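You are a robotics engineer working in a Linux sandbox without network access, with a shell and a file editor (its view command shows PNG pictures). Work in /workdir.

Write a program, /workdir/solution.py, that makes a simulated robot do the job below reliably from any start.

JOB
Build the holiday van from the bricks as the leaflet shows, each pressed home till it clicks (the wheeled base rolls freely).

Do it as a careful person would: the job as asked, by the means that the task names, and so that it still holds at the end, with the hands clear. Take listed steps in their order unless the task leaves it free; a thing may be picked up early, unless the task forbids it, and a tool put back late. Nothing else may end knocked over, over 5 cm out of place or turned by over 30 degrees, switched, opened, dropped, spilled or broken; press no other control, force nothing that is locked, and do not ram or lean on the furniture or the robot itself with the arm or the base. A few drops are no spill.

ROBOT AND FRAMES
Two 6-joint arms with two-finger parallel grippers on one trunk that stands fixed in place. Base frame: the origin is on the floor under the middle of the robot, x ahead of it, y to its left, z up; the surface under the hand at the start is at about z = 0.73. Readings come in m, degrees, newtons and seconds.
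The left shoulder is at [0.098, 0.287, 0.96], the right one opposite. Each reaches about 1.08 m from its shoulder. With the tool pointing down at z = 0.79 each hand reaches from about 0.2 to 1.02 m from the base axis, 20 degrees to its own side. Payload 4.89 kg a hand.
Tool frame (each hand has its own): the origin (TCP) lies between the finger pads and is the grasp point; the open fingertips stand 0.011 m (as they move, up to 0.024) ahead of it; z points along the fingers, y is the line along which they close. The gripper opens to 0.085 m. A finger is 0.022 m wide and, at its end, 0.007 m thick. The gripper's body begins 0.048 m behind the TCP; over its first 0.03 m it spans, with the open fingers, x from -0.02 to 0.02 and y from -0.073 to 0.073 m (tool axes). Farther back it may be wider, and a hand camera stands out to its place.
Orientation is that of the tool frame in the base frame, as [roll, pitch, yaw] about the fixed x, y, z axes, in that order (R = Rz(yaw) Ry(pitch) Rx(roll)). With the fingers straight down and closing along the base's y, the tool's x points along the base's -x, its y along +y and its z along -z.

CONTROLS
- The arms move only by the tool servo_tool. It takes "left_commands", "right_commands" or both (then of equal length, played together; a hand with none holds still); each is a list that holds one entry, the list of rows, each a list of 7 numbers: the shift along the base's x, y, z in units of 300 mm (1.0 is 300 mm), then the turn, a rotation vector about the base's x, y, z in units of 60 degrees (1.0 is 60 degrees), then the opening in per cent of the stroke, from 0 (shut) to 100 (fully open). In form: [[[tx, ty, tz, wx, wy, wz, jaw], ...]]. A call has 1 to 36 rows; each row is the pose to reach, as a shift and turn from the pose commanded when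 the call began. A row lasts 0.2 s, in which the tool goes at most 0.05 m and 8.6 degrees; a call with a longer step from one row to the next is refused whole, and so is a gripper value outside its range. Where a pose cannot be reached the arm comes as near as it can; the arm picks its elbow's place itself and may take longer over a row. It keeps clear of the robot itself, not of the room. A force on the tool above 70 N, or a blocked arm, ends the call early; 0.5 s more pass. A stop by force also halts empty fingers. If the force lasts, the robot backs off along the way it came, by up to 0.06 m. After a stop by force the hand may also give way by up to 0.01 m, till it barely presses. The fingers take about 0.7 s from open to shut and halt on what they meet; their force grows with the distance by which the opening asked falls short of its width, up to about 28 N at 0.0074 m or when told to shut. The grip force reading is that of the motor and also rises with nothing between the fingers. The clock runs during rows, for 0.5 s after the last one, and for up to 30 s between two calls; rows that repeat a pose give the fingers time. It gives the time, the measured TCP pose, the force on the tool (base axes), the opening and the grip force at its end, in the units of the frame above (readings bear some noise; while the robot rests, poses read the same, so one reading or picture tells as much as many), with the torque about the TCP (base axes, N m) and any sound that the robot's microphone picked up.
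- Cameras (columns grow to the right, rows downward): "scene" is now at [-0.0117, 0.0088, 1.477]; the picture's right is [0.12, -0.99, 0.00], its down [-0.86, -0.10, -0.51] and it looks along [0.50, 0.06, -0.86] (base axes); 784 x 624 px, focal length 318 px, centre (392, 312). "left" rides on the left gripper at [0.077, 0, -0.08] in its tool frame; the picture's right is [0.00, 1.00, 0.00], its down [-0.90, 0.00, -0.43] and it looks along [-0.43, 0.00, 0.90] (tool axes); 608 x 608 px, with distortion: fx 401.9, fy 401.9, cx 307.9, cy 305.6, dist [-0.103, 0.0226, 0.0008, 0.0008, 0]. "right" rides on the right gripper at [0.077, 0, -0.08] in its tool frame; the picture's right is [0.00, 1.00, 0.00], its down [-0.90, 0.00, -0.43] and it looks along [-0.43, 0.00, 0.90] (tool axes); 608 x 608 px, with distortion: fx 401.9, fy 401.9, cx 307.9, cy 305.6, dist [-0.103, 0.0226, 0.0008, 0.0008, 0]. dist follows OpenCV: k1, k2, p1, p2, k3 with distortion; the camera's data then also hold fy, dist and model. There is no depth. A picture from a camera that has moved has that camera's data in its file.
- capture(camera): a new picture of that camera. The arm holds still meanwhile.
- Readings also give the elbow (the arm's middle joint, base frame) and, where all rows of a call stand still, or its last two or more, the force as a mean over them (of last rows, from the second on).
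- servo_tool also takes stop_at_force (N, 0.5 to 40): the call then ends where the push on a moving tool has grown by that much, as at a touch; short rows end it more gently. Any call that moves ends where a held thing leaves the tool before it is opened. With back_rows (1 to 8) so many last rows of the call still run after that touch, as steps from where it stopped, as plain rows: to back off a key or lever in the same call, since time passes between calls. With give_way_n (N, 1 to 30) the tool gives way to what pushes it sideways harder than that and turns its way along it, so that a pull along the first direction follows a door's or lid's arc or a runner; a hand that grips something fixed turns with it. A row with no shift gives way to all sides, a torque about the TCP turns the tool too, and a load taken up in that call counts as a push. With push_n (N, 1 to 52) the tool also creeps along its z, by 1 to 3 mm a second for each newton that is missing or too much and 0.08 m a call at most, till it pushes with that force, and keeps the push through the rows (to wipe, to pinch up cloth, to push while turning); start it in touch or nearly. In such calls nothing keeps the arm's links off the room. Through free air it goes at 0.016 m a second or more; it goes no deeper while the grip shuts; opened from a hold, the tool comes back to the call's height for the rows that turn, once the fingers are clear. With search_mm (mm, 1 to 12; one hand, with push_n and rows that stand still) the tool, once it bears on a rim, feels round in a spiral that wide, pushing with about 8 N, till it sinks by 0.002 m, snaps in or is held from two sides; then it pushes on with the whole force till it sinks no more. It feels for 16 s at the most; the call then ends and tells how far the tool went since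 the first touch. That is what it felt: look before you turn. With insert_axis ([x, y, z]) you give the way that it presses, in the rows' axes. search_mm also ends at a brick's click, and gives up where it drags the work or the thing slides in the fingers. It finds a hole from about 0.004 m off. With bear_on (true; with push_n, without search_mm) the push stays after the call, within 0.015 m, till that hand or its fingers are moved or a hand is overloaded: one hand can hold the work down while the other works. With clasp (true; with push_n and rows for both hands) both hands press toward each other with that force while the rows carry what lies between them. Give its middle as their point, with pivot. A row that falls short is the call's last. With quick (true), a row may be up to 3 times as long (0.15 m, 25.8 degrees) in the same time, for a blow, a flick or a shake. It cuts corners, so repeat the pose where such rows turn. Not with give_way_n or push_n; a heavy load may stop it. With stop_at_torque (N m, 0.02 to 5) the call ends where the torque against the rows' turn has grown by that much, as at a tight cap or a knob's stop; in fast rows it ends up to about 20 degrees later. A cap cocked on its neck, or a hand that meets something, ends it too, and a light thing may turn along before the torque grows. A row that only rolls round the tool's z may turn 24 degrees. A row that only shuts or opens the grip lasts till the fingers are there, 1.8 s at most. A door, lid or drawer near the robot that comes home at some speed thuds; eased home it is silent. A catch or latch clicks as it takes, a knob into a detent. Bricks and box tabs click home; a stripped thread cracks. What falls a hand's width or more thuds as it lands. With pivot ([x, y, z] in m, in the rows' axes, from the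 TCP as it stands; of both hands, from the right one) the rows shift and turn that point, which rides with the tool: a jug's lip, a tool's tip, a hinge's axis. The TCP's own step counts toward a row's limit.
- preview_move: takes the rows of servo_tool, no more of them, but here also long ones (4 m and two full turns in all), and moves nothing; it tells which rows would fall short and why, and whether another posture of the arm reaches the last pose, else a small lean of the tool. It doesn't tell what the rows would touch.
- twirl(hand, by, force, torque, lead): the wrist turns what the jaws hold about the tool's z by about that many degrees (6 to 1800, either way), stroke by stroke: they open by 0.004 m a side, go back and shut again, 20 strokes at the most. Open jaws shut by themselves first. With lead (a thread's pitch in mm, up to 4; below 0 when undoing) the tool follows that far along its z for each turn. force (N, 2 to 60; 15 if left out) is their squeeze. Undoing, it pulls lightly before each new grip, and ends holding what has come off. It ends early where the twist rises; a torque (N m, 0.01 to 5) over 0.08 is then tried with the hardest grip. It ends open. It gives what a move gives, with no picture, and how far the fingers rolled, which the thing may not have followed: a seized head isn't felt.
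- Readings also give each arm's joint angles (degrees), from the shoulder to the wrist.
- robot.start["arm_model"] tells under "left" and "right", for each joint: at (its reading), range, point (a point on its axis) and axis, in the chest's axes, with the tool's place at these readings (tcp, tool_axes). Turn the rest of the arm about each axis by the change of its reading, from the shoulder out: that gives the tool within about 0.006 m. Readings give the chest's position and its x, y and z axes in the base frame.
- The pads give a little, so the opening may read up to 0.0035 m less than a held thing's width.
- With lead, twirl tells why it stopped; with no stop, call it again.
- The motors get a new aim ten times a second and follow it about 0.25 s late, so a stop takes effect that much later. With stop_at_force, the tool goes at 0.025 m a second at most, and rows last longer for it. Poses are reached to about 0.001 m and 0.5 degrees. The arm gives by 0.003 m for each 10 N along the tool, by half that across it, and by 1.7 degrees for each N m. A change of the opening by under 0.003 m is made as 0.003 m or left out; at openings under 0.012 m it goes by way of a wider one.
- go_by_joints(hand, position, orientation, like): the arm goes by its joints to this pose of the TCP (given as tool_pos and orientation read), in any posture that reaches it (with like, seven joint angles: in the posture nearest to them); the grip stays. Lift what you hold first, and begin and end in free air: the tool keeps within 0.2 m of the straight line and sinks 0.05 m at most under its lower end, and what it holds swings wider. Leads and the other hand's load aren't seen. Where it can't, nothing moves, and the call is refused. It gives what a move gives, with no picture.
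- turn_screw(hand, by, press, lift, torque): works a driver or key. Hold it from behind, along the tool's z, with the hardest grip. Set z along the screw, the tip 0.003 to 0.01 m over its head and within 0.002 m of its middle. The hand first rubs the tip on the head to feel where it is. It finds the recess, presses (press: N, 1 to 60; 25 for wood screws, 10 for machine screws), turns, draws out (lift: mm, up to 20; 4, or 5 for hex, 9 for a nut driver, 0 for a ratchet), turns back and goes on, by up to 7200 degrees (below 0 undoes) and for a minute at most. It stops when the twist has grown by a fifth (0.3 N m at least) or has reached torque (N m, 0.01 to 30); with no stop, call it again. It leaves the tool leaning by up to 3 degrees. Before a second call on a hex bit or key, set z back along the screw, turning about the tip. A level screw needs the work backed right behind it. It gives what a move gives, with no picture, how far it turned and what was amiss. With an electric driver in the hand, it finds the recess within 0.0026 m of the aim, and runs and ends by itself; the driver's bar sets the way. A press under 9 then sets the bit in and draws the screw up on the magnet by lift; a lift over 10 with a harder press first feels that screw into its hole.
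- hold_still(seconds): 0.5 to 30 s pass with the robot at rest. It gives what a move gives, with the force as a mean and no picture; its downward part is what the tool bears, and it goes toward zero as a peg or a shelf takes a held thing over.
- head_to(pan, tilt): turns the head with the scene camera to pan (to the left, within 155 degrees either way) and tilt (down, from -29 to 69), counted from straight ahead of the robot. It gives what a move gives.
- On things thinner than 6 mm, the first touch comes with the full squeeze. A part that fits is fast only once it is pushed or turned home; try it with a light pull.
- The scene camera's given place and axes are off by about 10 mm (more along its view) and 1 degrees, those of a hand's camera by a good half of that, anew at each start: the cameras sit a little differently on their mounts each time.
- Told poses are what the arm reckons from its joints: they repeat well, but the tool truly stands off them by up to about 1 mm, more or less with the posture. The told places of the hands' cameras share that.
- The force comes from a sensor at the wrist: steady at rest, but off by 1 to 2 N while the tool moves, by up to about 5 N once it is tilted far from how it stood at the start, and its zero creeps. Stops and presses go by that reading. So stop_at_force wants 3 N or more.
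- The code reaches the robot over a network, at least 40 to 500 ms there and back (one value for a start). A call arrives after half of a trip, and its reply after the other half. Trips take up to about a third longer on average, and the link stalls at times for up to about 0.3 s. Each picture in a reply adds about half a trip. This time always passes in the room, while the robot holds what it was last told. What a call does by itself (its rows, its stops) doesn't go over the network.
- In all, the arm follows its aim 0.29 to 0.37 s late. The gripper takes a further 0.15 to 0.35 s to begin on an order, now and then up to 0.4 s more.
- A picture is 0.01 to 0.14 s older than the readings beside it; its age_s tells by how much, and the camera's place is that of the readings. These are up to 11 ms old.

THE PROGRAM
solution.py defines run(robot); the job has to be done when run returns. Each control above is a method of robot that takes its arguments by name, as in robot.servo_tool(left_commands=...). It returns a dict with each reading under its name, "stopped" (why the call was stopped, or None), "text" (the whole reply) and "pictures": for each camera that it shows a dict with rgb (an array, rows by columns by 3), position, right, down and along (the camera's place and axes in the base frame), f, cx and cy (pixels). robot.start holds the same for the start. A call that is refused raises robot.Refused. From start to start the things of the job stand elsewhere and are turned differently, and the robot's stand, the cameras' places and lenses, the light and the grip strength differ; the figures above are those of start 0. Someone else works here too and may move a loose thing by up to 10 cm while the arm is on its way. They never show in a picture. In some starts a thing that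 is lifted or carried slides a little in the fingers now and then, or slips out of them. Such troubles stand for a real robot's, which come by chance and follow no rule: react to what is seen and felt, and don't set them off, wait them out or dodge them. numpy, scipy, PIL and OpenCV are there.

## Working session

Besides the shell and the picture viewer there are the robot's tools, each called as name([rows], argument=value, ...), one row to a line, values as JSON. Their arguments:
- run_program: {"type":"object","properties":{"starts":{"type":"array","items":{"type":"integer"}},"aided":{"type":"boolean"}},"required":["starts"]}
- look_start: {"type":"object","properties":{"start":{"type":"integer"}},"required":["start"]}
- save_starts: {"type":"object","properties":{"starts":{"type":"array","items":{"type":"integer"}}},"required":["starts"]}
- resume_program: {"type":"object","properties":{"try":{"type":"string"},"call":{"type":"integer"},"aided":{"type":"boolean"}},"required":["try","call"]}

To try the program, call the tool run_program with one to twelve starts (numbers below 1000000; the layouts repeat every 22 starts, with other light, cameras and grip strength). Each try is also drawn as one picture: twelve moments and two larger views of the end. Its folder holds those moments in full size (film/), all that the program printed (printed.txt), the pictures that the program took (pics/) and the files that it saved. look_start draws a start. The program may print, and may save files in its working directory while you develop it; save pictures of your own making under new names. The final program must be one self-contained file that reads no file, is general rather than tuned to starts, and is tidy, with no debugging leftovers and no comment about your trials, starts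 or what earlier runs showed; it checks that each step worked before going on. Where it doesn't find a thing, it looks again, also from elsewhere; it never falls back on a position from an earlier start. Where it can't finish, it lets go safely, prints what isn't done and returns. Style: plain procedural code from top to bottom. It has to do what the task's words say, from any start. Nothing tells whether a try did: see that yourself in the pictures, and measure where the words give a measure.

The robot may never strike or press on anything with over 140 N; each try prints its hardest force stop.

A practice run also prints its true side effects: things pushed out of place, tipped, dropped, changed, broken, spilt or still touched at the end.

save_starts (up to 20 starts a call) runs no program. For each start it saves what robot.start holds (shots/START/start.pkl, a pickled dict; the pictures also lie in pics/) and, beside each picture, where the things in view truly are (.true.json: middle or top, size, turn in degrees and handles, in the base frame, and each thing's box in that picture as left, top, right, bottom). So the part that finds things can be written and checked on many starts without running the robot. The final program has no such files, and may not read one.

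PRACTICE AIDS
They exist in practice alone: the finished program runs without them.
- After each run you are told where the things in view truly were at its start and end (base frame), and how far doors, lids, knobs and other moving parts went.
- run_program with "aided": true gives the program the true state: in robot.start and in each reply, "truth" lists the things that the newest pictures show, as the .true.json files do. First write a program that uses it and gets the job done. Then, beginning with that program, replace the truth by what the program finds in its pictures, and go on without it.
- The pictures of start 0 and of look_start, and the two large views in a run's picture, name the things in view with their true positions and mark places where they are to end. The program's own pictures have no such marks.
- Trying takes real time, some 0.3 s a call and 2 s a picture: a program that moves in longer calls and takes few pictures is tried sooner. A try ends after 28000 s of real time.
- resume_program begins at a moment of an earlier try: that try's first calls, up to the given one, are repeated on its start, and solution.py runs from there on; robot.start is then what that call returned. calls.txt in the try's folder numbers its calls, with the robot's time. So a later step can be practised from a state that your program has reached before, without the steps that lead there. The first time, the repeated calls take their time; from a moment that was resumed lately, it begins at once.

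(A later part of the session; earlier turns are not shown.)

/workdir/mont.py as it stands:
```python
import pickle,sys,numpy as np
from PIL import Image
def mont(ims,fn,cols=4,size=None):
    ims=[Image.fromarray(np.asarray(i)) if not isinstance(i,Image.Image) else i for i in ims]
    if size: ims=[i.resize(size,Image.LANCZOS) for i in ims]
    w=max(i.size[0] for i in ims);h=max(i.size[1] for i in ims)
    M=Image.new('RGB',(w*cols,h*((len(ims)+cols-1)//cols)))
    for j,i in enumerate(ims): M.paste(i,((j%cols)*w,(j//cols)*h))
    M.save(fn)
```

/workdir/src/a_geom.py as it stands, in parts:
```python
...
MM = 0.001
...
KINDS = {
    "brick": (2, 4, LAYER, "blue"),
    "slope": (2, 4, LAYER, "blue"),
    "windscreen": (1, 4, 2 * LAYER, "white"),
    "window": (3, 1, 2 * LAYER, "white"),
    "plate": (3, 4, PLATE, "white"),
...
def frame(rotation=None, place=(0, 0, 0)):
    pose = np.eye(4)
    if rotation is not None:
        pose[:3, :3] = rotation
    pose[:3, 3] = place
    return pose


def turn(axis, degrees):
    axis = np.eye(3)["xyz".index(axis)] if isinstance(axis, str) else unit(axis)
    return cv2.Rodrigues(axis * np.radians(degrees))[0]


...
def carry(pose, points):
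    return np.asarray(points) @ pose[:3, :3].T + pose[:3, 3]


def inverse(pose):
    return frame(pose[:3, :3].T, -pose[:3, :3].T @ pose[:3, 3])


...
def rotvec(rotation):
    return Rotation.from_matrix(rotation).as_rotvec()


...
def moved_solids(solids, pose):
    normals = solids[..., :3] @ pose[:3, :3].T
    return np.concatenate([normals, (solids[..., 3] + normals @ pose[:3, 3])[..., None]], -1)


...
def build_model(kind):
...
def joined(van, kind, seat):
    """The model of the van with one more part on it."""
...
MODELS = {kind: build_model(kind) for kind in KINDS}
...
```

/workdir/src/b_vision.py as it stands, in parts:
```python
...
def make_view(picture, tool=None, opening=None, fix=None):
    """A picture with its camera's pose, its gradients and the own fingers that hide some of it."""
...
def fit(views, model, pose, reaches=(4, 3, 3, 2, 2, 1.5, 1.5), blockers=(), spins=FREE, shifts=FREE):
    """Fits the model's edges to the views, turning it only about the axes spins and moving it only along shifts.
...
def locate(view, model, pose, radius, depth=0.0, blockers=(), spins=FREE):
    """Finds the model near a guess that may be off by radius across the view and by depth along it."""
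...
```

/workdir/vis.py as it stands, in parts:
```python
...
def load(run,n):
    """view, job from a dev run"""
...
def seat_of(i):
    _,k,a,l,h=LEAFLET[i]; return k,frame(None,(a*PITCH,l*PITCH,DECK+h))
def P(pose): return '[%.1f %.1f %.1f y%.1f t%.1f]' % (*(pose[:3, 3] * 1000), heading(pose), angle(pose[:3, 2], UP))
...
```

View /workdir/f192b.png

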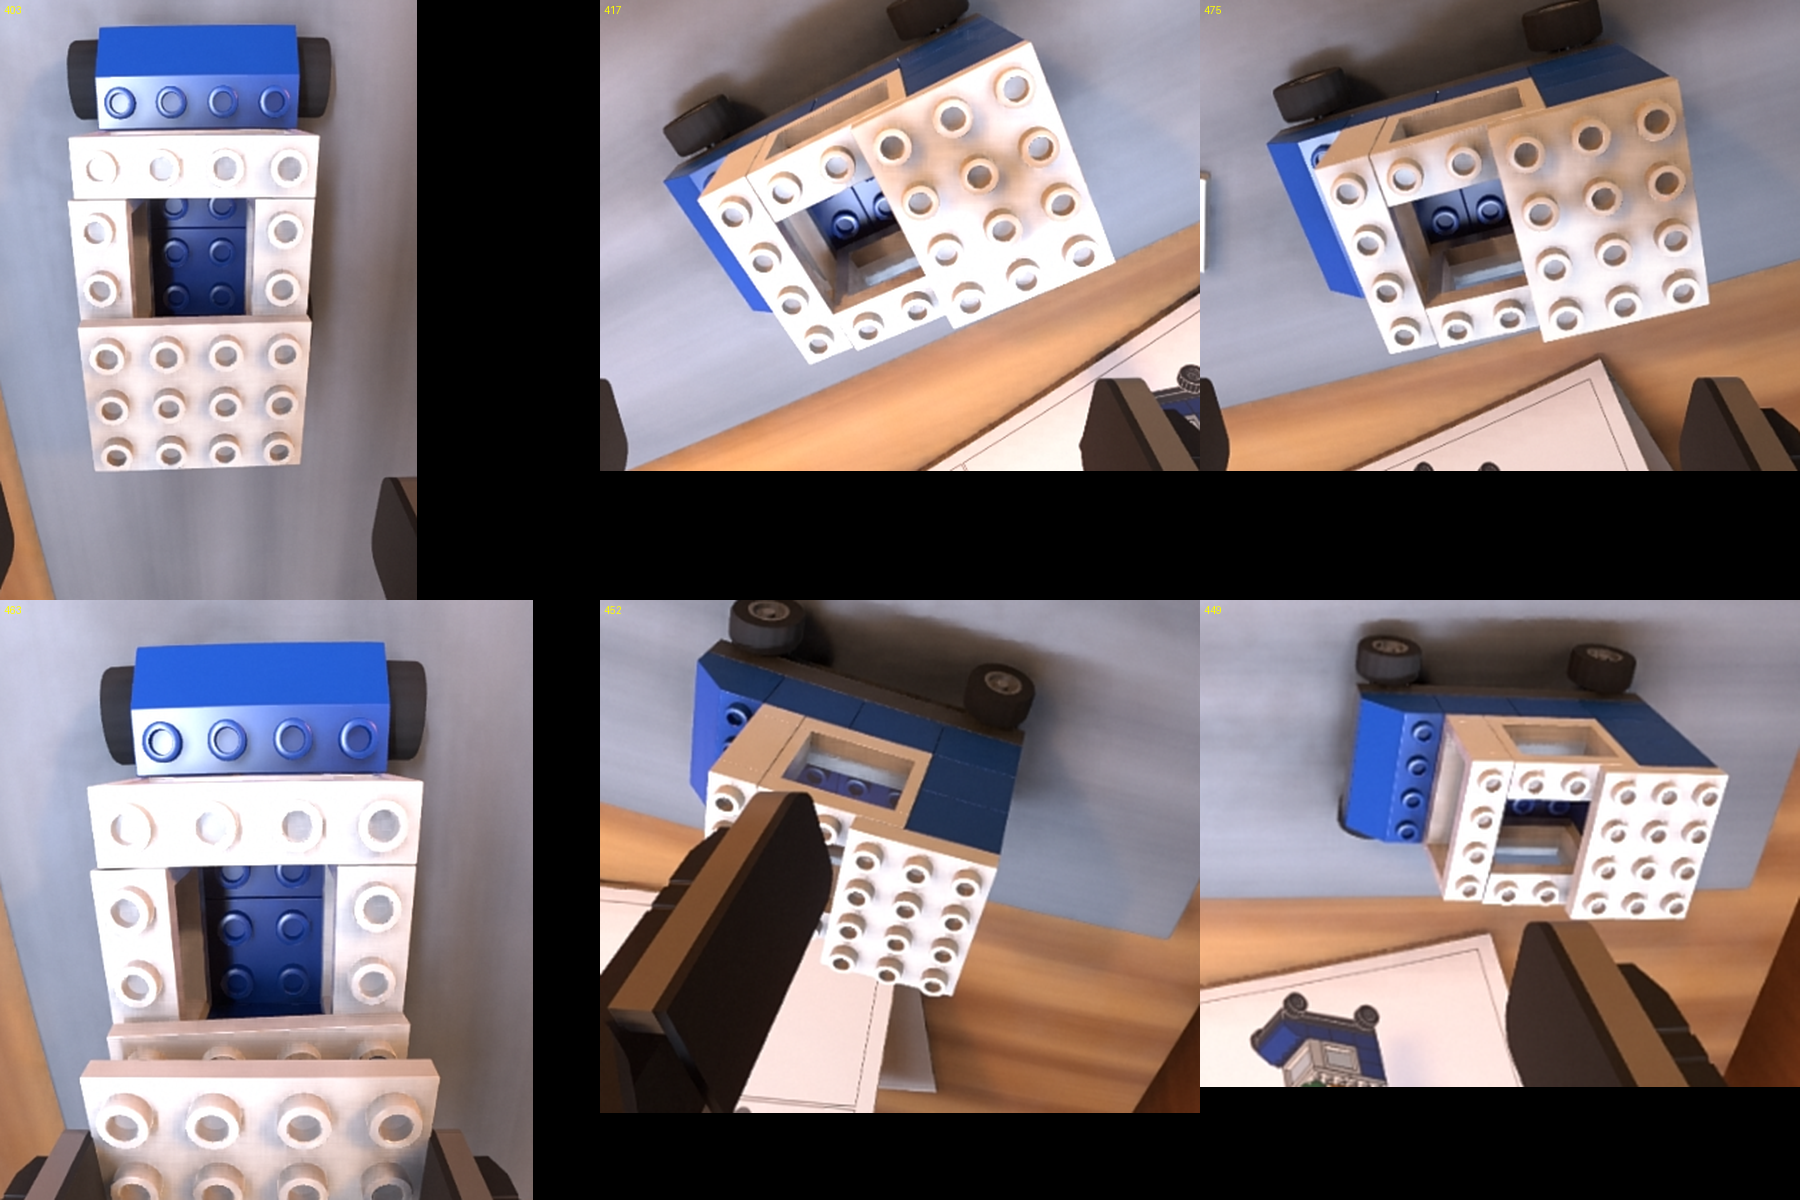

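```bash
cd /workdir && cat runs/028_start192/pics/403_left.json; sed -n 1,158p src/b_vision.py
```

```text
{"position": [0.6146, 0.0771, 0.9872], "right": [-0.9993, 0.0385, -0.0046], "down": [0.0331, 0.909, 0.4155], "along": [0.0202, 0.415, -0.9096], "f": 401.9, "cx": 307.9, "cy": 305.6, "fy": 401.9, "dist": [-0.103, 0.0226, 0.0008, 0.0008, 0], "model": "radial", "age_s": 0.1}

# ---------------------------------------------------------------- pictures

def make_view(picture, tool=None, opening=None, fix=None):
    """A picture with its camera's pose, its gradients and the own fingers that hide some of it."""
    axes = Rotation.from_matrix(np.array([picture["right"], picture["down"], picture["along"]]).T).as_matrix()
    told = frame(axes, picture["position"])
    rgb = np.asarray(picture["rgb"])[..., :3].astype(np.float32)
    soft = cv2.GaussianBlur(rgb, (0, 0), 0.6)
    view = {"rgb": rgb, "told": told, "camera": told if fix is None else told @ fix, "tool": tool, "opening": opening,
            "focal": np.array([picture["f"], picture.get("fy", picture["f"])]),
            "centre": np.array([picture["cx"], picture["cy"]]), "dist": picture.get("dist", np.zeros(5)),
            "dx": cv2.Scharr(soft, -1, 1, 0) / 32, "dy": cv2.Scharr(soft, -1, 0, 1) / 32,
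            "light": cv2.GaussianBlur(rgb.mean(2), (0, 0), 2) + 30, "fingers": np.zeros((0, 10, 4)),
            "valid": np.ones(rgb.shape[:2], np.uint8)}
    if tool is not None:
        boxes = gripper_boxes(opening)[:11]
        view["fingers"] = moved_solids(np.array([block(*box) for box in boxes]), tool)
        view["hiding"] = [carry(tool, list(itertools.product(*box.T))) for box in boxes]
    return view


def project(view, points):
    local = (points - view["camera"][:3, 3]) @ view["camera"][:3, :3]
    depth = np.maximum(local[..., 2], 0.005)
    x, y = local[..., 0] / depth, local[..., 1] / depth
    k1, k2, p1, p2, k3 = view["dist"]
    r2 = np.minimum(x * x + y * y, 2.0)
    scale = 1 + r2 * (k1 + r2 * (k2 + r2 * k3))
    bent = np.stack([x * scale + 2 * p1 * x * y + p2 * (r2 + 2 * x * x),
                     y * scale + p1 * (r2 + 2 * y * y) + 2 * p2 * x * y], -1)
    return bent * view["focal"] + view["centre"]


def in_picture(view, pixels, margin=3):
    size = np.array(view["rgb"].shape[1::-1])
    return ((pixels > margin) & (pixels < size - 1 - margin)).all(-1)


def sample(image, pixels, how=cv2.INTER_LINEAR):
    return cv2.remap(image, pixels.astype(np.float32), None, how, borderMode=cv2.BORDER_REPLICATE)


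def visible_edges(view, model, pose, blockers=()):
    """The model's edge samples that this view should show, and their share of all that face it."""
    eye = view["camera"][:3, 3]
    local_eye = carry(inverse(pose), eye)
    edges = model["edges"][facing_edges(model["edges"], local_eye)]
    edges = edges[~hidden(edges[:, :3], local_eye, model["solids"])]
    points = carry(pose, edges[:, :3])
    pixels = project(view, points)
    keep = in_picture(view, pixels) & (sample(view["valid"], pixels[None])[0] > 0)
    others = np.concatenate([view["fingers"], *blockers])
    if len(others):
        keep &= ~hidden(points, eye, others)
    return edges[keep], keep.mean()


def match_edges(view, edges, pose, reach):
    """Seeks each edge sample along its normal in the picture.

    Gives the samples' places, the pixels that they move per metre, the offsets
    found, the edges' strengths (0 to 1) and their weights.
    """
    points = carry(pose, edges[:, :3])
    pixels = project(view, points)
    slope = np.stack([project(view, points + 1e-5 * axis) - pixels for axis in np.eye(3)], -1) / 1e-5
    along = np.einsum("nij,nj->ni", slope, edges[:, 3:6] @ pose[:3, :3].T)
    weight = edges[:, 13] * np.linalg.norm(along, axis=1)
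    normal = unit(along[:, ::-1] * [1, -1])
    steps = np.arange(-reach - 0.5, reach + 0.75, 0.5)
    line = pixels[:, None] + steps[:, None] * normal[:, None]
    dx, dy = sample(view["dx"], line, cv2.INTER_CUBIC), sample(view["dy"], line, cv2.INTER_CUBIC)
    nx, ny = normal[:, 0, None, None], normal[:, 1, None, None]
    across = np.linalg.norm(dx * nx + dy * ny, axis=2)
    slant = np.linalg.norm(dy * nx - dx * ny, axis=2)
    contrast = np.maximum(across - slant, 0)[:, 1:-1] / sample(view["light"], pixels[:, None])
    peak = (across[:, 1:-1] >= across[:, :-2]) & (across[:, 1:-1] > across[:, 2:])
    strength = peak * contrast ** 2 / (contrast ** 2 + 0.03 ** 2)
    best = (strength * contrast ** 0.25 * np.exp(-0.7 * (steps[1:-1] / reach) ** 2)).argmax(1)
    rows = np.arange(len(best))
    before, top, after = (across[rows, best + i] for i in range(3))
    offset = steps[best + 1] + 0.25 * np.clip((after - before) / np.maximum(2 * top - before - after, 1e-6), -1, 1)
    return points, np.einsum("ni,nij->nj", normal, slope), offset, strength[rows, best], weight


def fit(views, model, pose, reaches=(4, 3, 3, 2, 2, 1.5, 1.5), blockers=(), spins=FREE, shifts=FREE):
    """Fits the model's edges to the views, turning it only about the axes spins and moving it only along shifts.

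    Gives the pose, the share of its edges that are there (support) and how much
    of it is in view (shown).
    """
    freedoms = block_diag(shifts, np.reshape(spins, (-1, 3)))
    damping = np.diag([2e4] * len(shifts) + [30] * len(spins))
    failed = {"pose": pose, "support": 0.0, "shown": 0.0}
    for index, reach in enumerate(reaches):
        if index % 4 == 0:
            seen = [(view, *visible_edges(view, model, pose, blockers)) for view in views]
            seen = [entry for entry in seen if len(entry[1]) > 20]
            if not seen:
                return failed
        found = [match_edges(view, edges, pose, reach) for view, edges, _ in seen]
        points, slope, offset, strength, weight = (np.concatenate(column) for column in zip(*found))
        centre = points.mean(0)
        rows = np.c_[slope, np.cross(points - centre, slope)] @ freedoms.T
        step = np.zeros(len(freedoms))
        for _ in range(4):
            trust = weight * strength / (1 + ((offset - rows @ step) / (0.3 * reach)) ** 2) ** 2
            step = np.linalg.solve(rows.T @ (rows * trust[:, None]) + damping, rows.T @ (trust * offset))
        pose = nudged(pose, step @ freedoms, centre)
    agrees = strength * np.exp(-0.5 * ((offset - rows @ step) / 0.6) ** 2)
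    return {"pose": pose, "support": float(agrees @ weight / weight.sum()), "shown": max(share for *_, share in seen)}


def slide_fit(view, model, pose, radius, depths=(0,), blockers=(), spins=FREE):
    """Slides the model over the picture by up to radius (m), then fits it at the best few places."""
    edges, _ = visible_edges(view, model, pose, blockers)
    if len(edges) < 20:
        return fit([view], model, pose, blockers=blockers, spins=spins)
    edges = edges[::1 + len(edges) // 400]
    points = carry(pose, edges[:, :3])
    ray = unit(points.mean(0) - view["camera"][:3, 3])
    first = unit(np.cross(ray, view["camera"][:3, 1]))
    ticks = np.arange(-radius, radius + 1e-9, 0.6 * MM)
    plane = (ticks[:, None, None] * first + ticks[None, :, None] * np.cross(ray, first)).reshape(-1, 3)
    pixels = project(view, points)
    normal = unit((project(view, points + 1e-5 * edges[:, 3:6] @ pose[:3, :3].T) - pixels)[:, ::-1] * [1, -1])
    peaks = []
    for depth in depths:
        shifts = plane + depth * ray
        tried = project(view, points + shifts[:, None])
        across = sample(view["dx"], tried) * normal[:, 0, None] + sample(view["dy"], tried) * normal[:, 1, None]
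        contrast = np.linalg.norm(across, axis=2) / sample(view["light"], tried)
        score = ((contrast / (contrast + 0.05)) @ edges[:, 13]).reshape(len(ticks), -1).astype(np.float32)
        peaks += [(score.flat[i], shifts[i]) for i in np.flatnonzero(score >= cv2.dilate(score, np.ones((5, 5))))]
    peaks.sort(key=lambda peak: -peak[0])
    fits = [fit([view], model, shifted(pose, shift), blockers=blockers, spins=spins)
            for score, shift in peaks[:3] if score >= 0.85 * peaks[0][0]]
    return max(fits, key=lambda result: result["support"])


def locate(view, model, pose, radius, depth=0.0, blockers=(), spins=FREE):
    """Finds the model near a guess that may be off by radius across the view and by depth along it."""
    depths = np.linspace(-depth, depth, 1 + 2 * int(np.ceil(depth / (3 * MM))))
    best = slide_fit(view, model, pose, radius, depths, blockers, spins)
    outline = dict(model, edges=model["edges"][model["edges"][:, 13] > 1.3 * MM])
    for _ in range(3):
        if best["support"] > 0.8:
            break
        rough = fit([view], outline, best["pose"], (7, 6, 5, 4), blockers, spins)["pose"]
        again = max(fit([view], model, rough, blockers=blockers, spins=spins),
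                    slide_fit(view, model, best["pose"], 2.4 * MM, (-3 * MM, 0, 3 * MM), blockers, spins),
                    key=lambda result: result["support"])
        if again["support"] < best["support"] + 0.01:
            break
        best = again
    return best
```

```bash
cd /workdir && sed -n 140,340p src/a_geom.py; sed -n 1,240p src/d_motion.py
```

```text
    """The smallest rotation that takes the direction a to b."""
    return turn(np.cross(a, b), angle(a, b))


DOWN = np.diag([-1.0, 1.0, -1.0])


# ---------------------------------------------------------------- part models

# An edge sample: place, direction, the two faces' normals, type, weighted length.
CONVEX, CONCAVE, SMOOTH = 0, 1, 2


def line_edge(a, b, normal1, normal2, sort=CONVEX, trust=1.0):
    a, b = np.array(a, float), np.array(b, float)
    length = np.linalg.norm(b - a)
    count = max(2, round(length / (1.5 * MM)))
    places = a + np.outer((np.arange(count) + 0.5) / count, b - a)
    rest = np.r_[unit(b - a), normal1, normal2, sort, trust * length / count]
    return np.c_[places, np.tile(rest, (count, 1))]


def ring_edge(centre, radius, facing, outward, sort=CONVEX, trust=1.0):
    count = max(12, round(2 * np.pi * radius / (1.8 * MM)))
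    arc = np.arange(count) * 2 * np.pi / count
    out = np.c_[np.cos(arc), np.sin(arc), 0 * arc]
    rest = np.tile([sort, trust * 2 * np.pi * radius / count], (count, 1))
    return np.c_[centre + radius * out, np.cross(UP, out), np.tile(facing * UP, (count, 1)), outward * out, rest]


def moved_edges(edges, pose):
    turned = edges[:, :12].reshape(-1, 4, 3) @ pose[:3, :3].T
    turned[:, 0] += pose[:3, 3]
    return np.c_[turned.reshape(-1, 12), edges[:, 12:]]


def prism(outline, half, hollow=False):
    """Edges and bounding planes of an anticlockwise (x, z) outline drawn out along y."""
    corners = np.insert(np.array(outline, float), 1, 0, axis=1)
    side = np.array([0.0, 1.0, 0.0])
    normals = unit(np.cross(side, np.roll(corners, -1, 0) - corners))
    faces = -normals if hollow else normals
    edges = []
    for i, corner in enumerate(corners):
        edges.append(line_edge(corner - half * side, corner + half * side, faces[i - 1], faces[i],
                               CONCAVE if hollow else CONVEX, 0.3 if hollow else 1.0))
        for end in (-side, side):
            edges.append(line_edge(corner + half * end, corners[(i + 1) % len(corners)] + half * end,
                                   faces[i], end, CONVEX, 0.7 if hollow else 1.0))
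    planes = np.r_[np.c_[normals, (normals * corners).sum(1)], [[0, 1, 0, half], [0, -1, 0, half]]]
    return np.vstack(edges), np.resize(planes, (10, 4))


def rectangle(x0, x1, z0, z1):
    return [(x0, z0), (x1, z0), (x1, z1), (x0, z1)]


def block(low, high):
    """The bounding planes of a box."""
    return np.resize(np.c_[np.r_[np.eye(3), -np.eye(3)], np.r_[high, -np.array(low)]], (10, 4))


def post(x, y, z0, z1, radius):
    """The bounding planes of an eight-sided post inside an upright cylinder."""
    arc = np.arange(8) * np.pi / 4
    sides = np.c_[np.cos(arc), np.sin(arc), 0 * arc, 0.92 * radius + x * np.cos(arc) + y * np.sin(arc)]
    return np.r_[sides, [[0, 0, 1, z1], [0, 0, -1, -z0]]]


def moved_solids(solids, pose):
    normals = solids[..., :3] @ pose[:3, :3].T
    return np.concatenate([normals, (solids[..., 3] + normals @ pose[:3, 3])[..., None]], -1)


def cylinder_edges(radius, z0, z1, trust=1.0):
    edges = [ring_edge(z0 * UP, radius, -1, 1, trust=trust), ring_edge(z1 * UP, radius, 1, 1, trust=trust)]
    for degrees in range(0, 360, 10):
        out, before, after = (turn("z", degrees + d)[:, 0] for d in (0, -5, 5))
        edges.append(line_edge(radius * out + z0 * UP, radius * out + z1 * UP, before, after, SMOOTH, trust))
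    return np.vstack(edges)


def build_model(kind):
    nx, ny, height, _ = KINDS[kind]
    hx, hy = nx * PITCH / 2 - PLAY, ny * PITCH / 2 - PLAY
    if kind == "green":
        edges, solids = [cylinder_edges(hx, 0, height)], [post(0, 0, 0, height, hx)]
    elif kind in ("window", "windscreen"):
        wide, thin = max(hx, hy), min(hx, hy)
        x, z0, z1 = wide - 4.8 * MM, 6.4 * MM, height - 6.1 * MM
        bars = [block((a, -thin, c), (b, thin, d)) for a, b, c, d in
                ((-wide, wide, 0, z0), (-wide, wide, z1, height), (-wide, -x, 0, height), (x, wide, 0, height))]
        rims = np.r_[prism(rectangle(-wide, wide, 0, height), thin)[0], prism(rectangle(-x, x, z0, z1), thin, True)[0]]
        facing = frame(turn("z", 90 if hy > hx else 0))
        edges, solids = [moved_edges(rims, facing)], list(moved_solids(np.array(bars), facing))
    else:
        outline = rectangle(-hx, hx, height - 9.8 * MM if kind == "van" else 0, height)
        if kind == "slope":
            outline = [(-hx, 0), (hx, 0), (hx, 6.8 * MM), (-PLAY, height), (-hx, height)]
        body = prism(outline, hy)
        edges, solids = [body[0]], [body[1]]
    if kind == "van":
        for x, y in itertools.product((-49 * MM, 49 * MM), (-40 * MM, 40 * MM)):
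            hub = frame(turn("x", 90), (x, y, 14 * MM))
            edges.append(moved_edges(cylinder_edges(14 * MM, -5.7 * MM, 5.7 * MM, 0.3), hub))
            solids.append(moved_solids(post(0, 0, -5.5 * MM, 5.5 * MM, 14 * MM), hub))
    else:
        rim = np.array([(-1, -1, 0), (1, -1, 0), (1, 1, 0), (-1, 1, 0)]) * (hx - WALL, hy - WALL, 0)
        edges += ([ring_edge(0 * UP, hx - WALL, -1, 0, trust=0.6)] if kind == "green" else
                  [line_edge(a, b, -UP, -UP, trust=0.6) for a, b in zip(rim, np.roll(rim, 1, 0))])
        for i, j in itertools.product(range(1, nx), range(1, ny)):
            tube = np.array([i - nx / 2, j - ny / 2, 0]) * PITCH
            edges += [ring_edge(tube, radius, -1, 0, trust=0.6) for radius in (6.5 * MM, 4.7 * MM)]
    bodies = len(solids)
    for i, j in itertools.product(range(1 if kind == "slope" else nx), range(ny)):
        foot = np.array([(i - (nx - 1) / 2) * PITCH, (j - (ny - 1) / 2) * PITCH, height])
        edges += [ring_edge(foot + 0.97 * STUD * UP, 2.95 * MM, 1, -1, trust=0.7),
                  ring_edge(foot + 0.97 * STUD * UP, 4.5 * MM, 1, 1, trust=0.35),
                  ring_edge(foot, 4.7 * MM, 1, 1, CONCAVE, 0.35)]
        solids.append(post(foot[0], foot[1], height, height + 0.9 * STUD, 4.7 * MM))
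    low, high = np.array([-hx, -hy, 0]), np.array([hx, hy, height + STUD])
    if kind == "van":
        low[1], high[1] = -45 * MM, 45 * MM
    return packed(np.vstack(edges), np.array(solids[:bodies]), np.array(solids[bodies:]), box_skin(low, high))


def box_skin(low, high):
    """Points all over the faces of a box."""
    ticks = [np.linspace(a, b, 2 + int((b - a) / (5 * MM))) for a, b in zip(low, high)]
    points = np.array(list(itertools.product(*ticks)))
    return points[((points == low) | (points == high)).any(1)]


def packed(edges, bodies, studs, skin):
    low, high = skin.min(0), skin.max(0)
    return {"edges": edges, "bodies": bodies, "studs": studs, "solids": np.concatenate([bodies, studs]), "skin": skin,
            "high": high, "middle": (low + high) / 2, "corners": np.array(list(itertools.product(*zip(low, high))))}


def within(points, solids, margin=0.0):
    """Which of the points lie in one of the convex solids."""
    return (solids[..., :3] @ points.T < solids[..., 3, None] + margin).all(1).any(0)


def joined(van, kind, seat):
    """The model of the van with one more part on it."""
    part = MODELS[kind]
    cover = moved_solids(block(part["corners"][0], part["high"] - STUD * UP)[None], seat)
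    tops = np.array([[(s[0, 3] - s[4, 3]) / 2, (s[2, 3] - s[6, 3]) / 2, s[8, 3]] for s in van["studs"]])
    return packed(np.r_[van["edges"][~within(van["edges"][:, :3] + MM * UP, cover, -0.5 * MM)],
                        moved_edges(part["edges"][part["edges"][:, 8] + part["edges"][:, 11] > -1.5], seat)],
                  np.r_[van["bodies"], moved_solids(part["bodies"], seat)],
                  np.r_[van["studs"][~within(tops, cover)], moved_solids(part["studs"], seat)],
                  np.r_[van["skin"], carry(seat, part["skin"])])


MODELS = {kind: build_model(kind) for kind in KINDS}


def hidden(points, eye, solids):
    """Which of the points have one of the convex solids between them and the eye."""
    start = (solids[..., 3, None] - 0.1 * MM - solids[..., :3] @ points.T).astype(np.float32)
    rate = (solids[..., :3] @ (eye - points).T).astype(np.float32)
    rate[np.abs(rate) < 1e-9] = 1e-9
    cross = start / rate
    enter = np.where(rate < 0, cross, 0).max(1)
    leave = np.where(rate > 0, cross, 1).min(1)
    return (np.maximum(enter, 0) < np.minimum(leave, 1)).any(0)


def facing_edges(edges, eye):
    ray = eye - edges[:, :3]
    front1, front2 = (edges[:, 6:9] * ray).sum(1) > 0, (edges[:, 9:12] * ray).sum(1) > 0
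    return np.choose(edges[:, 12].astype(int), [front1 | front2, front1 & front2, front1 ^ front2])


def tip_reach(opening):
    """How far the fingertips stand ahead of the TCP at this opening."""
    return np.interp(opening, np.array([0, 16, 32, 47, 64, 75, 85.3]) * MM,
                     np.array([24, 24.4, 23.5, 21.4, 18, 14.7, 10.9]) * MM)


def gripper_boxes(opening):
    """The gripper as boxes (low, high) in the tool frame, the two pads first."""
    half, tip = opening / 2 / MM, tip_reach(opening) / MM
    boxes = []
    for wide, y0, y1, z0, z1 in ((11, half, half + 7.5, tip - 38, tip),
                                 (7.5, half + 7.5, half + 13.5, tip - 38, tip - 6),
                                 (19.5, half, half + 16, tip - 56, tip - 37),
                                 (15, half, half + 33, tip - 62, tip - 43),
                                 (19.5, 0.6 * half, 74, -92, tip - 56)):
        boxes += [((-wide, y0, z0), (wide, y1, z1)), ((-wide, -y1, z0), (wide, -y0, z1))]
    boxes += [((-20, -42, -100), (20, 42, -48)), ((-56, -38, -240), (38, 38, -82)), ((65, -15, -117), (101, 15, -82))]
    return np.array(boxes, float) * MM


def gripper_points(opening):
    """Points throughout the gripper, in the tool frame."""
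    shares = np.array(list(itertools.product(np.linspace(0, 1, 4), (0, 1), (0, 0.3, 1))))
    low, high = gripper_boxes(opening).transpose(1, 0, 2)[:, :, None]
    return (low + shares * (high - low)).reshape(-1, 3)


# ---------------------------------------------------------------- moving the arms

def tool_pose(job, hand):
    now = job["now"]
    return frame(Rotation.from_euler("xyz", now[hand + "_orientation"], degrees=True).as_matrix(), now[hand + "_tool_pos"])


def arm_chain(job, hand, angles):
    """The tool's pose and the joints' places and axes at these joint angles."""
    arm, move = job["arms"][hand], job["chest"]
    places, axes = [], []
    for at, point, axis, value in zip(arm["at"], arm["point"], arm["axis"], angles):
        places.append(carry(move, point))
        axes.append(move[:3, :3] @ axis)
        spin = turn(axis, value - at)
        move = move @ frame(spin, point - spin @ point)
    return move @ frame(np.transpose(arm["tool_axes"]), arm["tcp"]), np.array(places), np.array(axes)


def shoulder(job, hand):
    return carry(job["chest"], job["arms"][hand]["point"][0])


def bearing(job, hand, point):
    """The direction in which the point lies from the hand's shoulder."""
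    way = point - shoulder(job, hand)
    return np.degrees(np.arctan2(way[1], way[0]))


def lean_and_yaw(pose, about=0.0):
    """A tool's orientation as a lean (rotation vector) after a yaw within a half turn of about."""
    lean = least_turn(-UP, pose[:3, 2])
    return rotvec(lean), about + (heading(lean.T @ pose[:3, :3] @ DOWN) - about + 180) % 360 - 180


def hanging(yaw, lean=(0, 0, 0)):
    return cv2.Rodrigues(np.array(lean, float))[0] @ turn("z", yaw) @ DOWN


def sense(job, hand):
    """Which way the arm's first and last joints count; one arm mirrors the other."""
    return np.sign(job["arms"][hand]["axis"][0][2])


def joint_angles(job, hand, pose):
    """The joint angles that put the tool at the pose, elbow up, or None."""
    arm, way = job["arms"][hand], sense(job, hand)
    angles, (low, high) = np.array(arm["at"], float), np.transpose(arm["range"])
    swing = bearing(job, hand, pose[:3, 3] - 0.24 * pose[:3, 2]) - bearing(job, hand, carry(job["chest"], arm["tcp"]))
    angles[0] += way * swing
    angles[6] = angles[0] - way * lean_and_yaw(pose, way * angles[0])[1]
    for _ in range(20):
        tool, places, axes = arm_chain(job, hand, angles)
        miss = np.r_[pose[:3, 3] - tool[:3, 3], 0.3 * rotvec(pose[:3, :3] @ tool[:3, :3].T)]
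        if np.linalg.norm(miss) < MM:
            return angles if ((angles >= low + 3) & (angles <= high - 3) | (low == high)).all() else None
        slopes = np.c_[np.cross(axes, tool[:3, 3] - places), 0.3 * axes]
        step = np.degrees(slopes @ np.linalg.solve(slopes.T @ slopes + 1e-4 * np.eye(6), miss))
        angles += step * min(1, 25 / np.abs(step).max())
        angles[3] = max(angles[3], 5)
    return None


def arm_links(job, hand, angles):
    """Points along each of the arm's links: mount, shoulder, upper arm, forearm, two of the wrist, hand."""
    tool, places, _ = arm_chain(job, hand, angles)
    joints = np.r_[[places[0] - 0.15 * UP], places[[0, 1, 3, 4, 5, 6]], [tool[:3, 3]]]
    return np.linspace(joints[:-1], joints[1:], 8, axis=1)


def wrist_and_camera(pose):
    return carry(pose, [(0, 0, -0.242), (0.085, 0, -0.1)])


def apart(a, b):
    """How far the wrist or the camera moves between two poses of the tool."""
    return np.linalg.norm(wrist_and_camera(a) - wrist_and_camera(b), axis=1).max()


def reaches(job, hand, pose, bend=22):
    """Whether the arm gets there with the elbow bent and its links clear of all things and of the other arm.

    The wrist has to stay about over the board: a wall stands close to its right
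    end, and a chest of drawers behind its left end.
    """
    if any(apart(pose, barred) < 0.04 for barred in job["barred"][hand]):
        return False
    angles = joint_angles(job, hand, pose)
    if angles is None or angles[3] < bend or not 20 < angles[5] < 160:
        return False
    links = arm_links(job, hand, angles)
    outer = np.r_[links[4:6, 0], wrist_and_camera(pose)]
    x, y, z = carry(inverse(job["board"]), outer).T
    inside = (x < 0.2) & (y > -0.525) & (y < 0.61) & (x + y < 0.7) & ((x < 0.11) | (y < 0.37) | (z > 0.29))
    high = z[:3] > 0.045 + np.array([clear_height(job, place) for place in outer[:3]]) - BOARD_Z
    return inside.all() and high.all() and cdist(np.vstack(links[3:]), job["parked"][HANDS[hand == "left"]]).min() > 0.18


def clear_height(job, place):
    """The height from which on nothing on the board is in the way near this place."""
    height = BOARD_Z + 0.065
    if job["van"] is None:
        return height + 0.06
    gap = np.linalg.norm((place - job["van"]["pose"][:3, 3])[:2])
    return max(height, np.interp(gap, (0.22, 0.3), (BOARD_Z + MODELS["van"]["high"][2] + 0.018, height)))


def raised(job, hand, pose):
    """The pose, lifted till the gripper and its load are clear of all things."""
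    points = gripper_points(job["now"][hand + "_opening"])
    if job["held"] is not None and job["held"]["hand"] == hand:
        points = np.r_[points, carry(job["held"]["grip"], MODELS[job["held"]["kind"]]["corners"])]
    return shifted(pose, UP * max(0, clear_height(job, pose[:3, 3]) - carry(pose, points)[:, 2].min()))


def listen(job, reply):
    """Counts the clicks of parts that go home, less the pops of parts that come loose."""
    for line in reply.get("text", "").splitlines():
        if line.startswith("heard"):
            job["clicks"] += line.count("click") - line.count("pop")
            job["popped"] |= "pop" in line


def commands(job, hand, poses, start):
    """The rows that run the tool through the poses, counted from the pose start."""
    steps = np.array([step_between(start, pose) for pose in poses]) / np.repeat([0.3, np.radians(60)], 3)
    jaws = float(np.clip(100 * job["jaws"][hand] / STROKE, 0, 100))
    return {hand + "_commands": [[step + [jaws] for step in steps.tolist()]]}


def servo(job, hand, poses, start, **options):
    """One call that runs the tool through the poses; False if it was stopped."""
    job["now"] = job["robot"].servo_tool(**commands(job, hand, poses, start), **options)
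    listen(job, job["now"])
    return not job["now"]["stopped"]


def follow(job, hand, poses, stride=0.04, loaded=False, **options):
    """Moves the tool straight from pose to pose; False if it was stopped or fell well short on the way.

    The tool stands a little off the arm's aim, anew after each move, and far off it
    when loaded. So the aim is kept count of, and only drawn toward the readings.
    """
    path = [job["aims"][hand]]
    for pose in poses:
        last = path[-1]
        step = step_between(last, pose)
        count = int(np.ceil(max(np.linalg.norm(step[:3]) / stride, np.degrees(np.linalg.norm(step[3:])) / 7.1) - 1e-4))
        path += [nudged(last, step * (i + 1) / count, last[:3, 3]) for i in range(count)]
    path.append(path[-1])
    going = True
    while going and len(path) > 1:
        turned = [np.degrees(np.linalg.norm(step_between(path[0], pose)[3:])) for pose in path[:37]]
        end = next((i for i, degrees in enumerate(turned) if degrees > 115), len(turned) - 1)
        going = servo(job, hand, path[1:end + 1], path[0], **options)
        path = path[end:]
        miss = step_between(path[0], tool_pose(job, hand))
        going = going and (loaded or np.linalg.norm(miss[:3]) < 0.01 and np.linalg.norm(miss[3:]) < np.radians(6))
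    share = 0 if going and loaded else 0.4 if going and np.linalg.norm(miss[:3]) < 1.5 * MM else 1
    job["aims"][hand] = nudged(path[0], share * miss, path[0][:3, 3])
    return going


def way_to(job, hand, goal):
    """The poses by which the tool goes up, over the things on the board and down to the goal."""
    start, angles = tool_pose(job, hand), job["now"][hand + "_joint angles"]
    aim = joint_angles(job, hand, goal)
    lean0, yaw0 = lean_and_yaw(start, sense(job, hand) * (angles[0] - angles[6]))
    lean1, yaw1 = lean_and_yaw(goal, bearing(job, hand, goal[:3, 3]) if aim is None else sense(job, hand) * (aim[0] - aim[6]))
    count = 1 + int(max(np.linalg.norm(goal[:3, 3] - start[:3, 3]) / 0.035,
                        (abs(yaw1 - yaw0) + np.degrees(np.linalg.norm(lean1 - lean0))) / 7))
    return [raised(job, hand, frame(hanging(yaw0 + share * (yaw1 - yaw0), lean0 + share * (lean1 - lean0)),
                                    start[:3, 3] + share * (goal[:3, 3] - start[:3, 3])))
            for share in np.linspace(0, 1, count + 1)] + [goal]


def gets_to(job, hand, goal):
    """Asks the robot whether the tool gets to the goal and a little lower; if not, the goal is barred from then on."""
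    way = way_to(job, hand, goal)
    poses = way[:-1][::1 + len(way) // 24] + [goal, shifted(goal, -4 * MM * UP)]
    preview = job["robot"].preview_move(**commands(job, hand, poses, job["aims"][hand]))
    listen(job, preview)
    if "fall short" in preview["text"]:
        job["barred"][hand].append(goal)
    return "fall short" not in preview["text"]


def travel(job, hand, goal, detour=True):
    """Moves the tool to the goal; one near which the arm is blocked or falls short is barred from then on."""
    way = way_to(job, hand, goal)
    follow(job, hand, way)
    here, stopped = tool_pose(job, hand), job["now"]["stopped"]
    gaps = [apart(here, pose) for pose in way]
    if stopped:
        if "blocked" in stopped:
            follow(job, hand, way[:max(np.argmin(gaps), 1)][:-3:-1])
            job["barred"][hand] += [goal] if gaps[-1] < gaps[0] else []
        return False
    if gaps[-1] > 0.06 and detour:
        outward = 0.06 * unit((here[:3, 3] - shoulder(job, hand)) * (1, 1, 0))
        clear = frame(least_turn(here[:3, 2], -UP) @ here[:3, :3], here[:3, 3] + outward)
        follow(job, hand, way_to(job, hand, raised(job, hand, clear)))
        return not job["now"]["stopped"] and travel(job, hand, goal, False)
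    if 1.5 * MM < np.linalg.norm(here[:3, 3] - goal[:3, 3]) < 0.03:
        follow(job, hand, [goal])
    miss = step_between(tool_pose(job, hand), goal)
    if np.linalg.norm(miss[:3]) > 3 * MM or np.linalg.norm(miss[3:]) > np.radians(3):
        job["barred"][hand].append(goal)
        return False
    return True


def set_jaws(job, hand, opening):
    """Opens or shuts the fingers on the spot."""
    job["jaws"][hand] = opening
    follow(job, hand, [], loaded=True)


def park(job, hand):
    goal = frame(DOWN, PARKS[hand])
    if np.linalg.norm(tool_pose(job, hand)[:3, 3] - PARKS[hand]) > 0.02:
        travel(job, hand, goal)


def take_turn(job, hand):
    """Gets the other hand out of this one's way."""
    park(job, HANDS[hand == "left"])


def viewpoint(job, hand, point, distance, yaw, lean=(0, 0, 0)):
    """A pose that aims the tool at the point, leaning to or from the shoulder as far as the reach asks, or None."""
    home = unit((shoulder(job, hand) - point) * (1, 1, 0))
    for extra in sorted(range(-30, 35, 5), key=abs):
        rotation = turn(np.cross(UP, home), extra) @ hanging(yaw, lean)
        pose = frame(rotation, point - distance * rotation[:, 2])
        if reaches(job, hand, pose):
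            return pose
    return None
```

```bash
cd /workdir && cat > t46.py <<'E'
# poses of the single parts on the van in saved pictures of a final-build run
from vis import *
import json,sys
from PIL import Image
def pic_view(run,n,hand,opening=0.07):
    j=json.load(open(f'runs/{run}/pics/{n:03d}_{hand}.json')); j['rgb']=np.array(Image.open(f'runs/{run}/pics/{n:03d}_{hand}.png').convert('RGB'))
    v=make_view(j)
    cam=frame(np.array([[0,1,0],[-0.9,0,-0.43],[-0.43,0,0.9]]).T/np.array([1,np.hypot(.9,.43),np.hypot(.9,.43)]),(0.077,0,-0.08))
    return make_view(j,v['told']@inverse(cam),opening)
def van_with(k):
    m=build_model('van')
    for i in range(k): m=joined(m,*seat_of(i))
    return m
def parts_in(view,k,guess,radius=12*MM,items=None):
    m=van_with(k)
    f=locate(view,m,guess,radius,12*MM)
    van=f['pose']; print(' van',P(van),'%.2f'%f['support'])
    for i in items or range(3,k):
        kind,seat=seat_of(i)
        others=[moved_solids(MODELS[seat_of(j)[0]]['solids'],van@seat_of(j)[1]) for j in range(k) if j!=i]
        g=fit([view],MODELS[kind],van@seat,blockers=others)
        rel=inverse(van@seat)@g['pose']
        top=carry(rel,(0,0,KINDS[kind][2]))-(0,0,KINDS[kind][2])
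        print('  ',i,kind,seat[:3,3]*1e3,'foot',rel[:3,3]*1e3,'top',top*1e3,'rot',np.degrees(rotvec(rel[:3,:3])),'s%.2f/%.2f'%(g['support'],g['shown']))
    return van
if __name__=='__main__':
    run='028_start192'
    for n,y in ((403,0.131),(417,0.131),(419,.131),(437,0.218),(475,0.218),(449,0.218)):
        v=pic_view(run,n,'left')
        best=max((locate(v,van_with(10),frame(turn('z',-94),(0.624,yy,0.742)),12*MM,12*MM) for yy in np.arange(y-0.032,y+0.033,0.016)),key=lambda f:f['support'])
        print(n); parts_in(v,10,best['pose'],3*MM,[4,6,7,9])
E
python t46.py
```

```text
403
 van [619.2 113.6 757.7 y-91.9 t0.6] 0.49
   4 windscreen [24.   0.  51.1] foot [-0.   0.1 -0.1] top [ 0.   -0.06 -0.1 ] rot [0.24 0.01 0.04] s0.69/1.00
   6 window [-8.  24.  51.1] foot [-2.21  0.92 -5.59] top [-1.14  1.44 -5.61] rot [-0.77  1.59  0.06] s0.42/0.50
   7 window [ -8.  -24.   51.1] foot [-1.59  0.11 -0.13] top [-0.15  0.01 -0.16] rot [ 0.15  2.14 -0.21] s0.77/0.51
   9 plate [-40.    0.   89.5] foot [0.13 0.1  2.96] top [ 0.24 -0.29  2.95] rot [3.44 0.93 0.12] s0.88/1.00
417
 van [614.4 113.4 757.5 y-92.0 t0.3] 0.57
   4 windscreen [24.   0.  51.1] foot [ 0.05 -0.16  0.5 ] top [-0.29 -0.24  0.49] rot [ 0.12 -0.51 -0.07] s0.71/0.73
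   6 window [-8.  24.  51.1] foot [ 2.42  4.07 -8.35] top [ 2.    5.34 -8.37] rot [-1.9  -0.63  0.  ] s0.24/0.41
   7 window [ -8.  -24.   51.1] foot [-0.1   0.11 -0.67] top [ 0.14  0.18 -0.67] rot [-0.11  0.35  0.3 ] s0.76/0.74
   9 plate [-40.    0.   89.5] foot [0.02 0.16 2.18] top [-0.   -0.34  2.16] rot [ 4.53 -0.17  0.15] s0.76/0.95
419
 van [615.0 107.6 754.8 y-92.4 t3.1] 0.52
   4 windscreen [24.   0.  51.1] foot [-2.78 -0.45  1.65] top [-0.85 -0.67  1.6 ] rot [0.34 2.89 0.47] s0.73/0.69
   6 window [-8.  24.  51.1] foot [-1.44 -1.26  6.58] top [-2.61 -3.47  6.5 ] rot [ 3.33 -1.67 -2.5 ] s0.29/0.56
   7 window [ -8.  -24.   51.1] foot [-3.16 -0.65  3.22] top [-0.35 -0.68  3.12] rot [0.07 4.2  0.65] s0.71/0.79
   9 plate [-40.    0.   89.5] foot [-0.07  0.55  1.45] top [0.   0.1  1.43] rot [4.08 0.62 0.25] s0.48/0.96
437
 van [620.8 241.5 757.0 y-91.9 t0.3] 0.57
   4 windscreen [24.   0.  51.1] foot [ 0.12 -0.23  0.5 ] top [-0.32 -0.34  0.5 ] rot [ 0.16 -0.66  0.08] s0.73/0.66
   6 window [-8.  24.  51.1] foot [  5.3    4.71 -13.45] top [  5.64   9.37 -13.73] rot [-6.97  0.53  0.42] s0.47/0.38
   7 window [ -8.  -24.   51.1] foot [-0.19 -0.04  0.03] top [0.01 0.01 0.03] rot [-0.08  0.29  0.13] s0.75/0.76
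   9 plate [-40.    0.   89.5] foot [-0.08 -0.27  0.31] top [-0.04 -0.28  0.31] rot [0.15 0.33 0.21] s0.44/1.00
475
 van [619.9 242.7 757.5 y-92.0 t0.3] 0.59
   4 windscreen [24.   0.  51.1] foot [ 0.05 -0.02  0.06] top [-0.07 -0.07  0.06] rot [ 0.08 -0.18 -0.02] s0.76/0.74
   6 window [-8.  24.  51.1] foot [ 0.69  2.19 -3.31] top [ 0.8   2.54 -3.31] rot [-0.53  0.17  0.39] s0.40/0.52
   7 window [ -8.  -24.   51.1] foot [-0.17  0.18 -0.68] top [ 0.03  0.18 -0.68] rot [-0.01  0.29  0.46] s0.76/0.80
   9 plate [-40.    0.   89.5] foot [-0.02 -0.04  2.56] top [-0.02 -0.52  2.54] rot [ 4.28 -0.03  0.14] s0.78/0.99
449
 van [618.4 243.4 759.4 y-92.1 t0.2] 0.54
   4 windscreen [24.   0.  51.1] foot [-0.14  0.31 -0.78] top [-0.42  0.26 -0.78] rot [ 0.07 -0.42  0.39] s0.70/0.62
   6 window [-8.  24.  51.1] foot [-1.19  0.65 -0.88] top [ 0.57  2.44 -0.97] rot [-2.63  2.68  1.9 ] s0.86/0.19
   7 window [ -8.  -24.   51.1] foot [ 0.87 -0.57  1.23] top [ 0.64 -0.66  1.22] rot [ 0.13 -0.35 -0.11] s0.75/0.77
   9 plate [-40.    0.   89.5] foot [-0.68  0.58  1.32] top [-0.61  0.09  1.3 ] rot [4.41 0.63 0.28] s0.75/0.92
```

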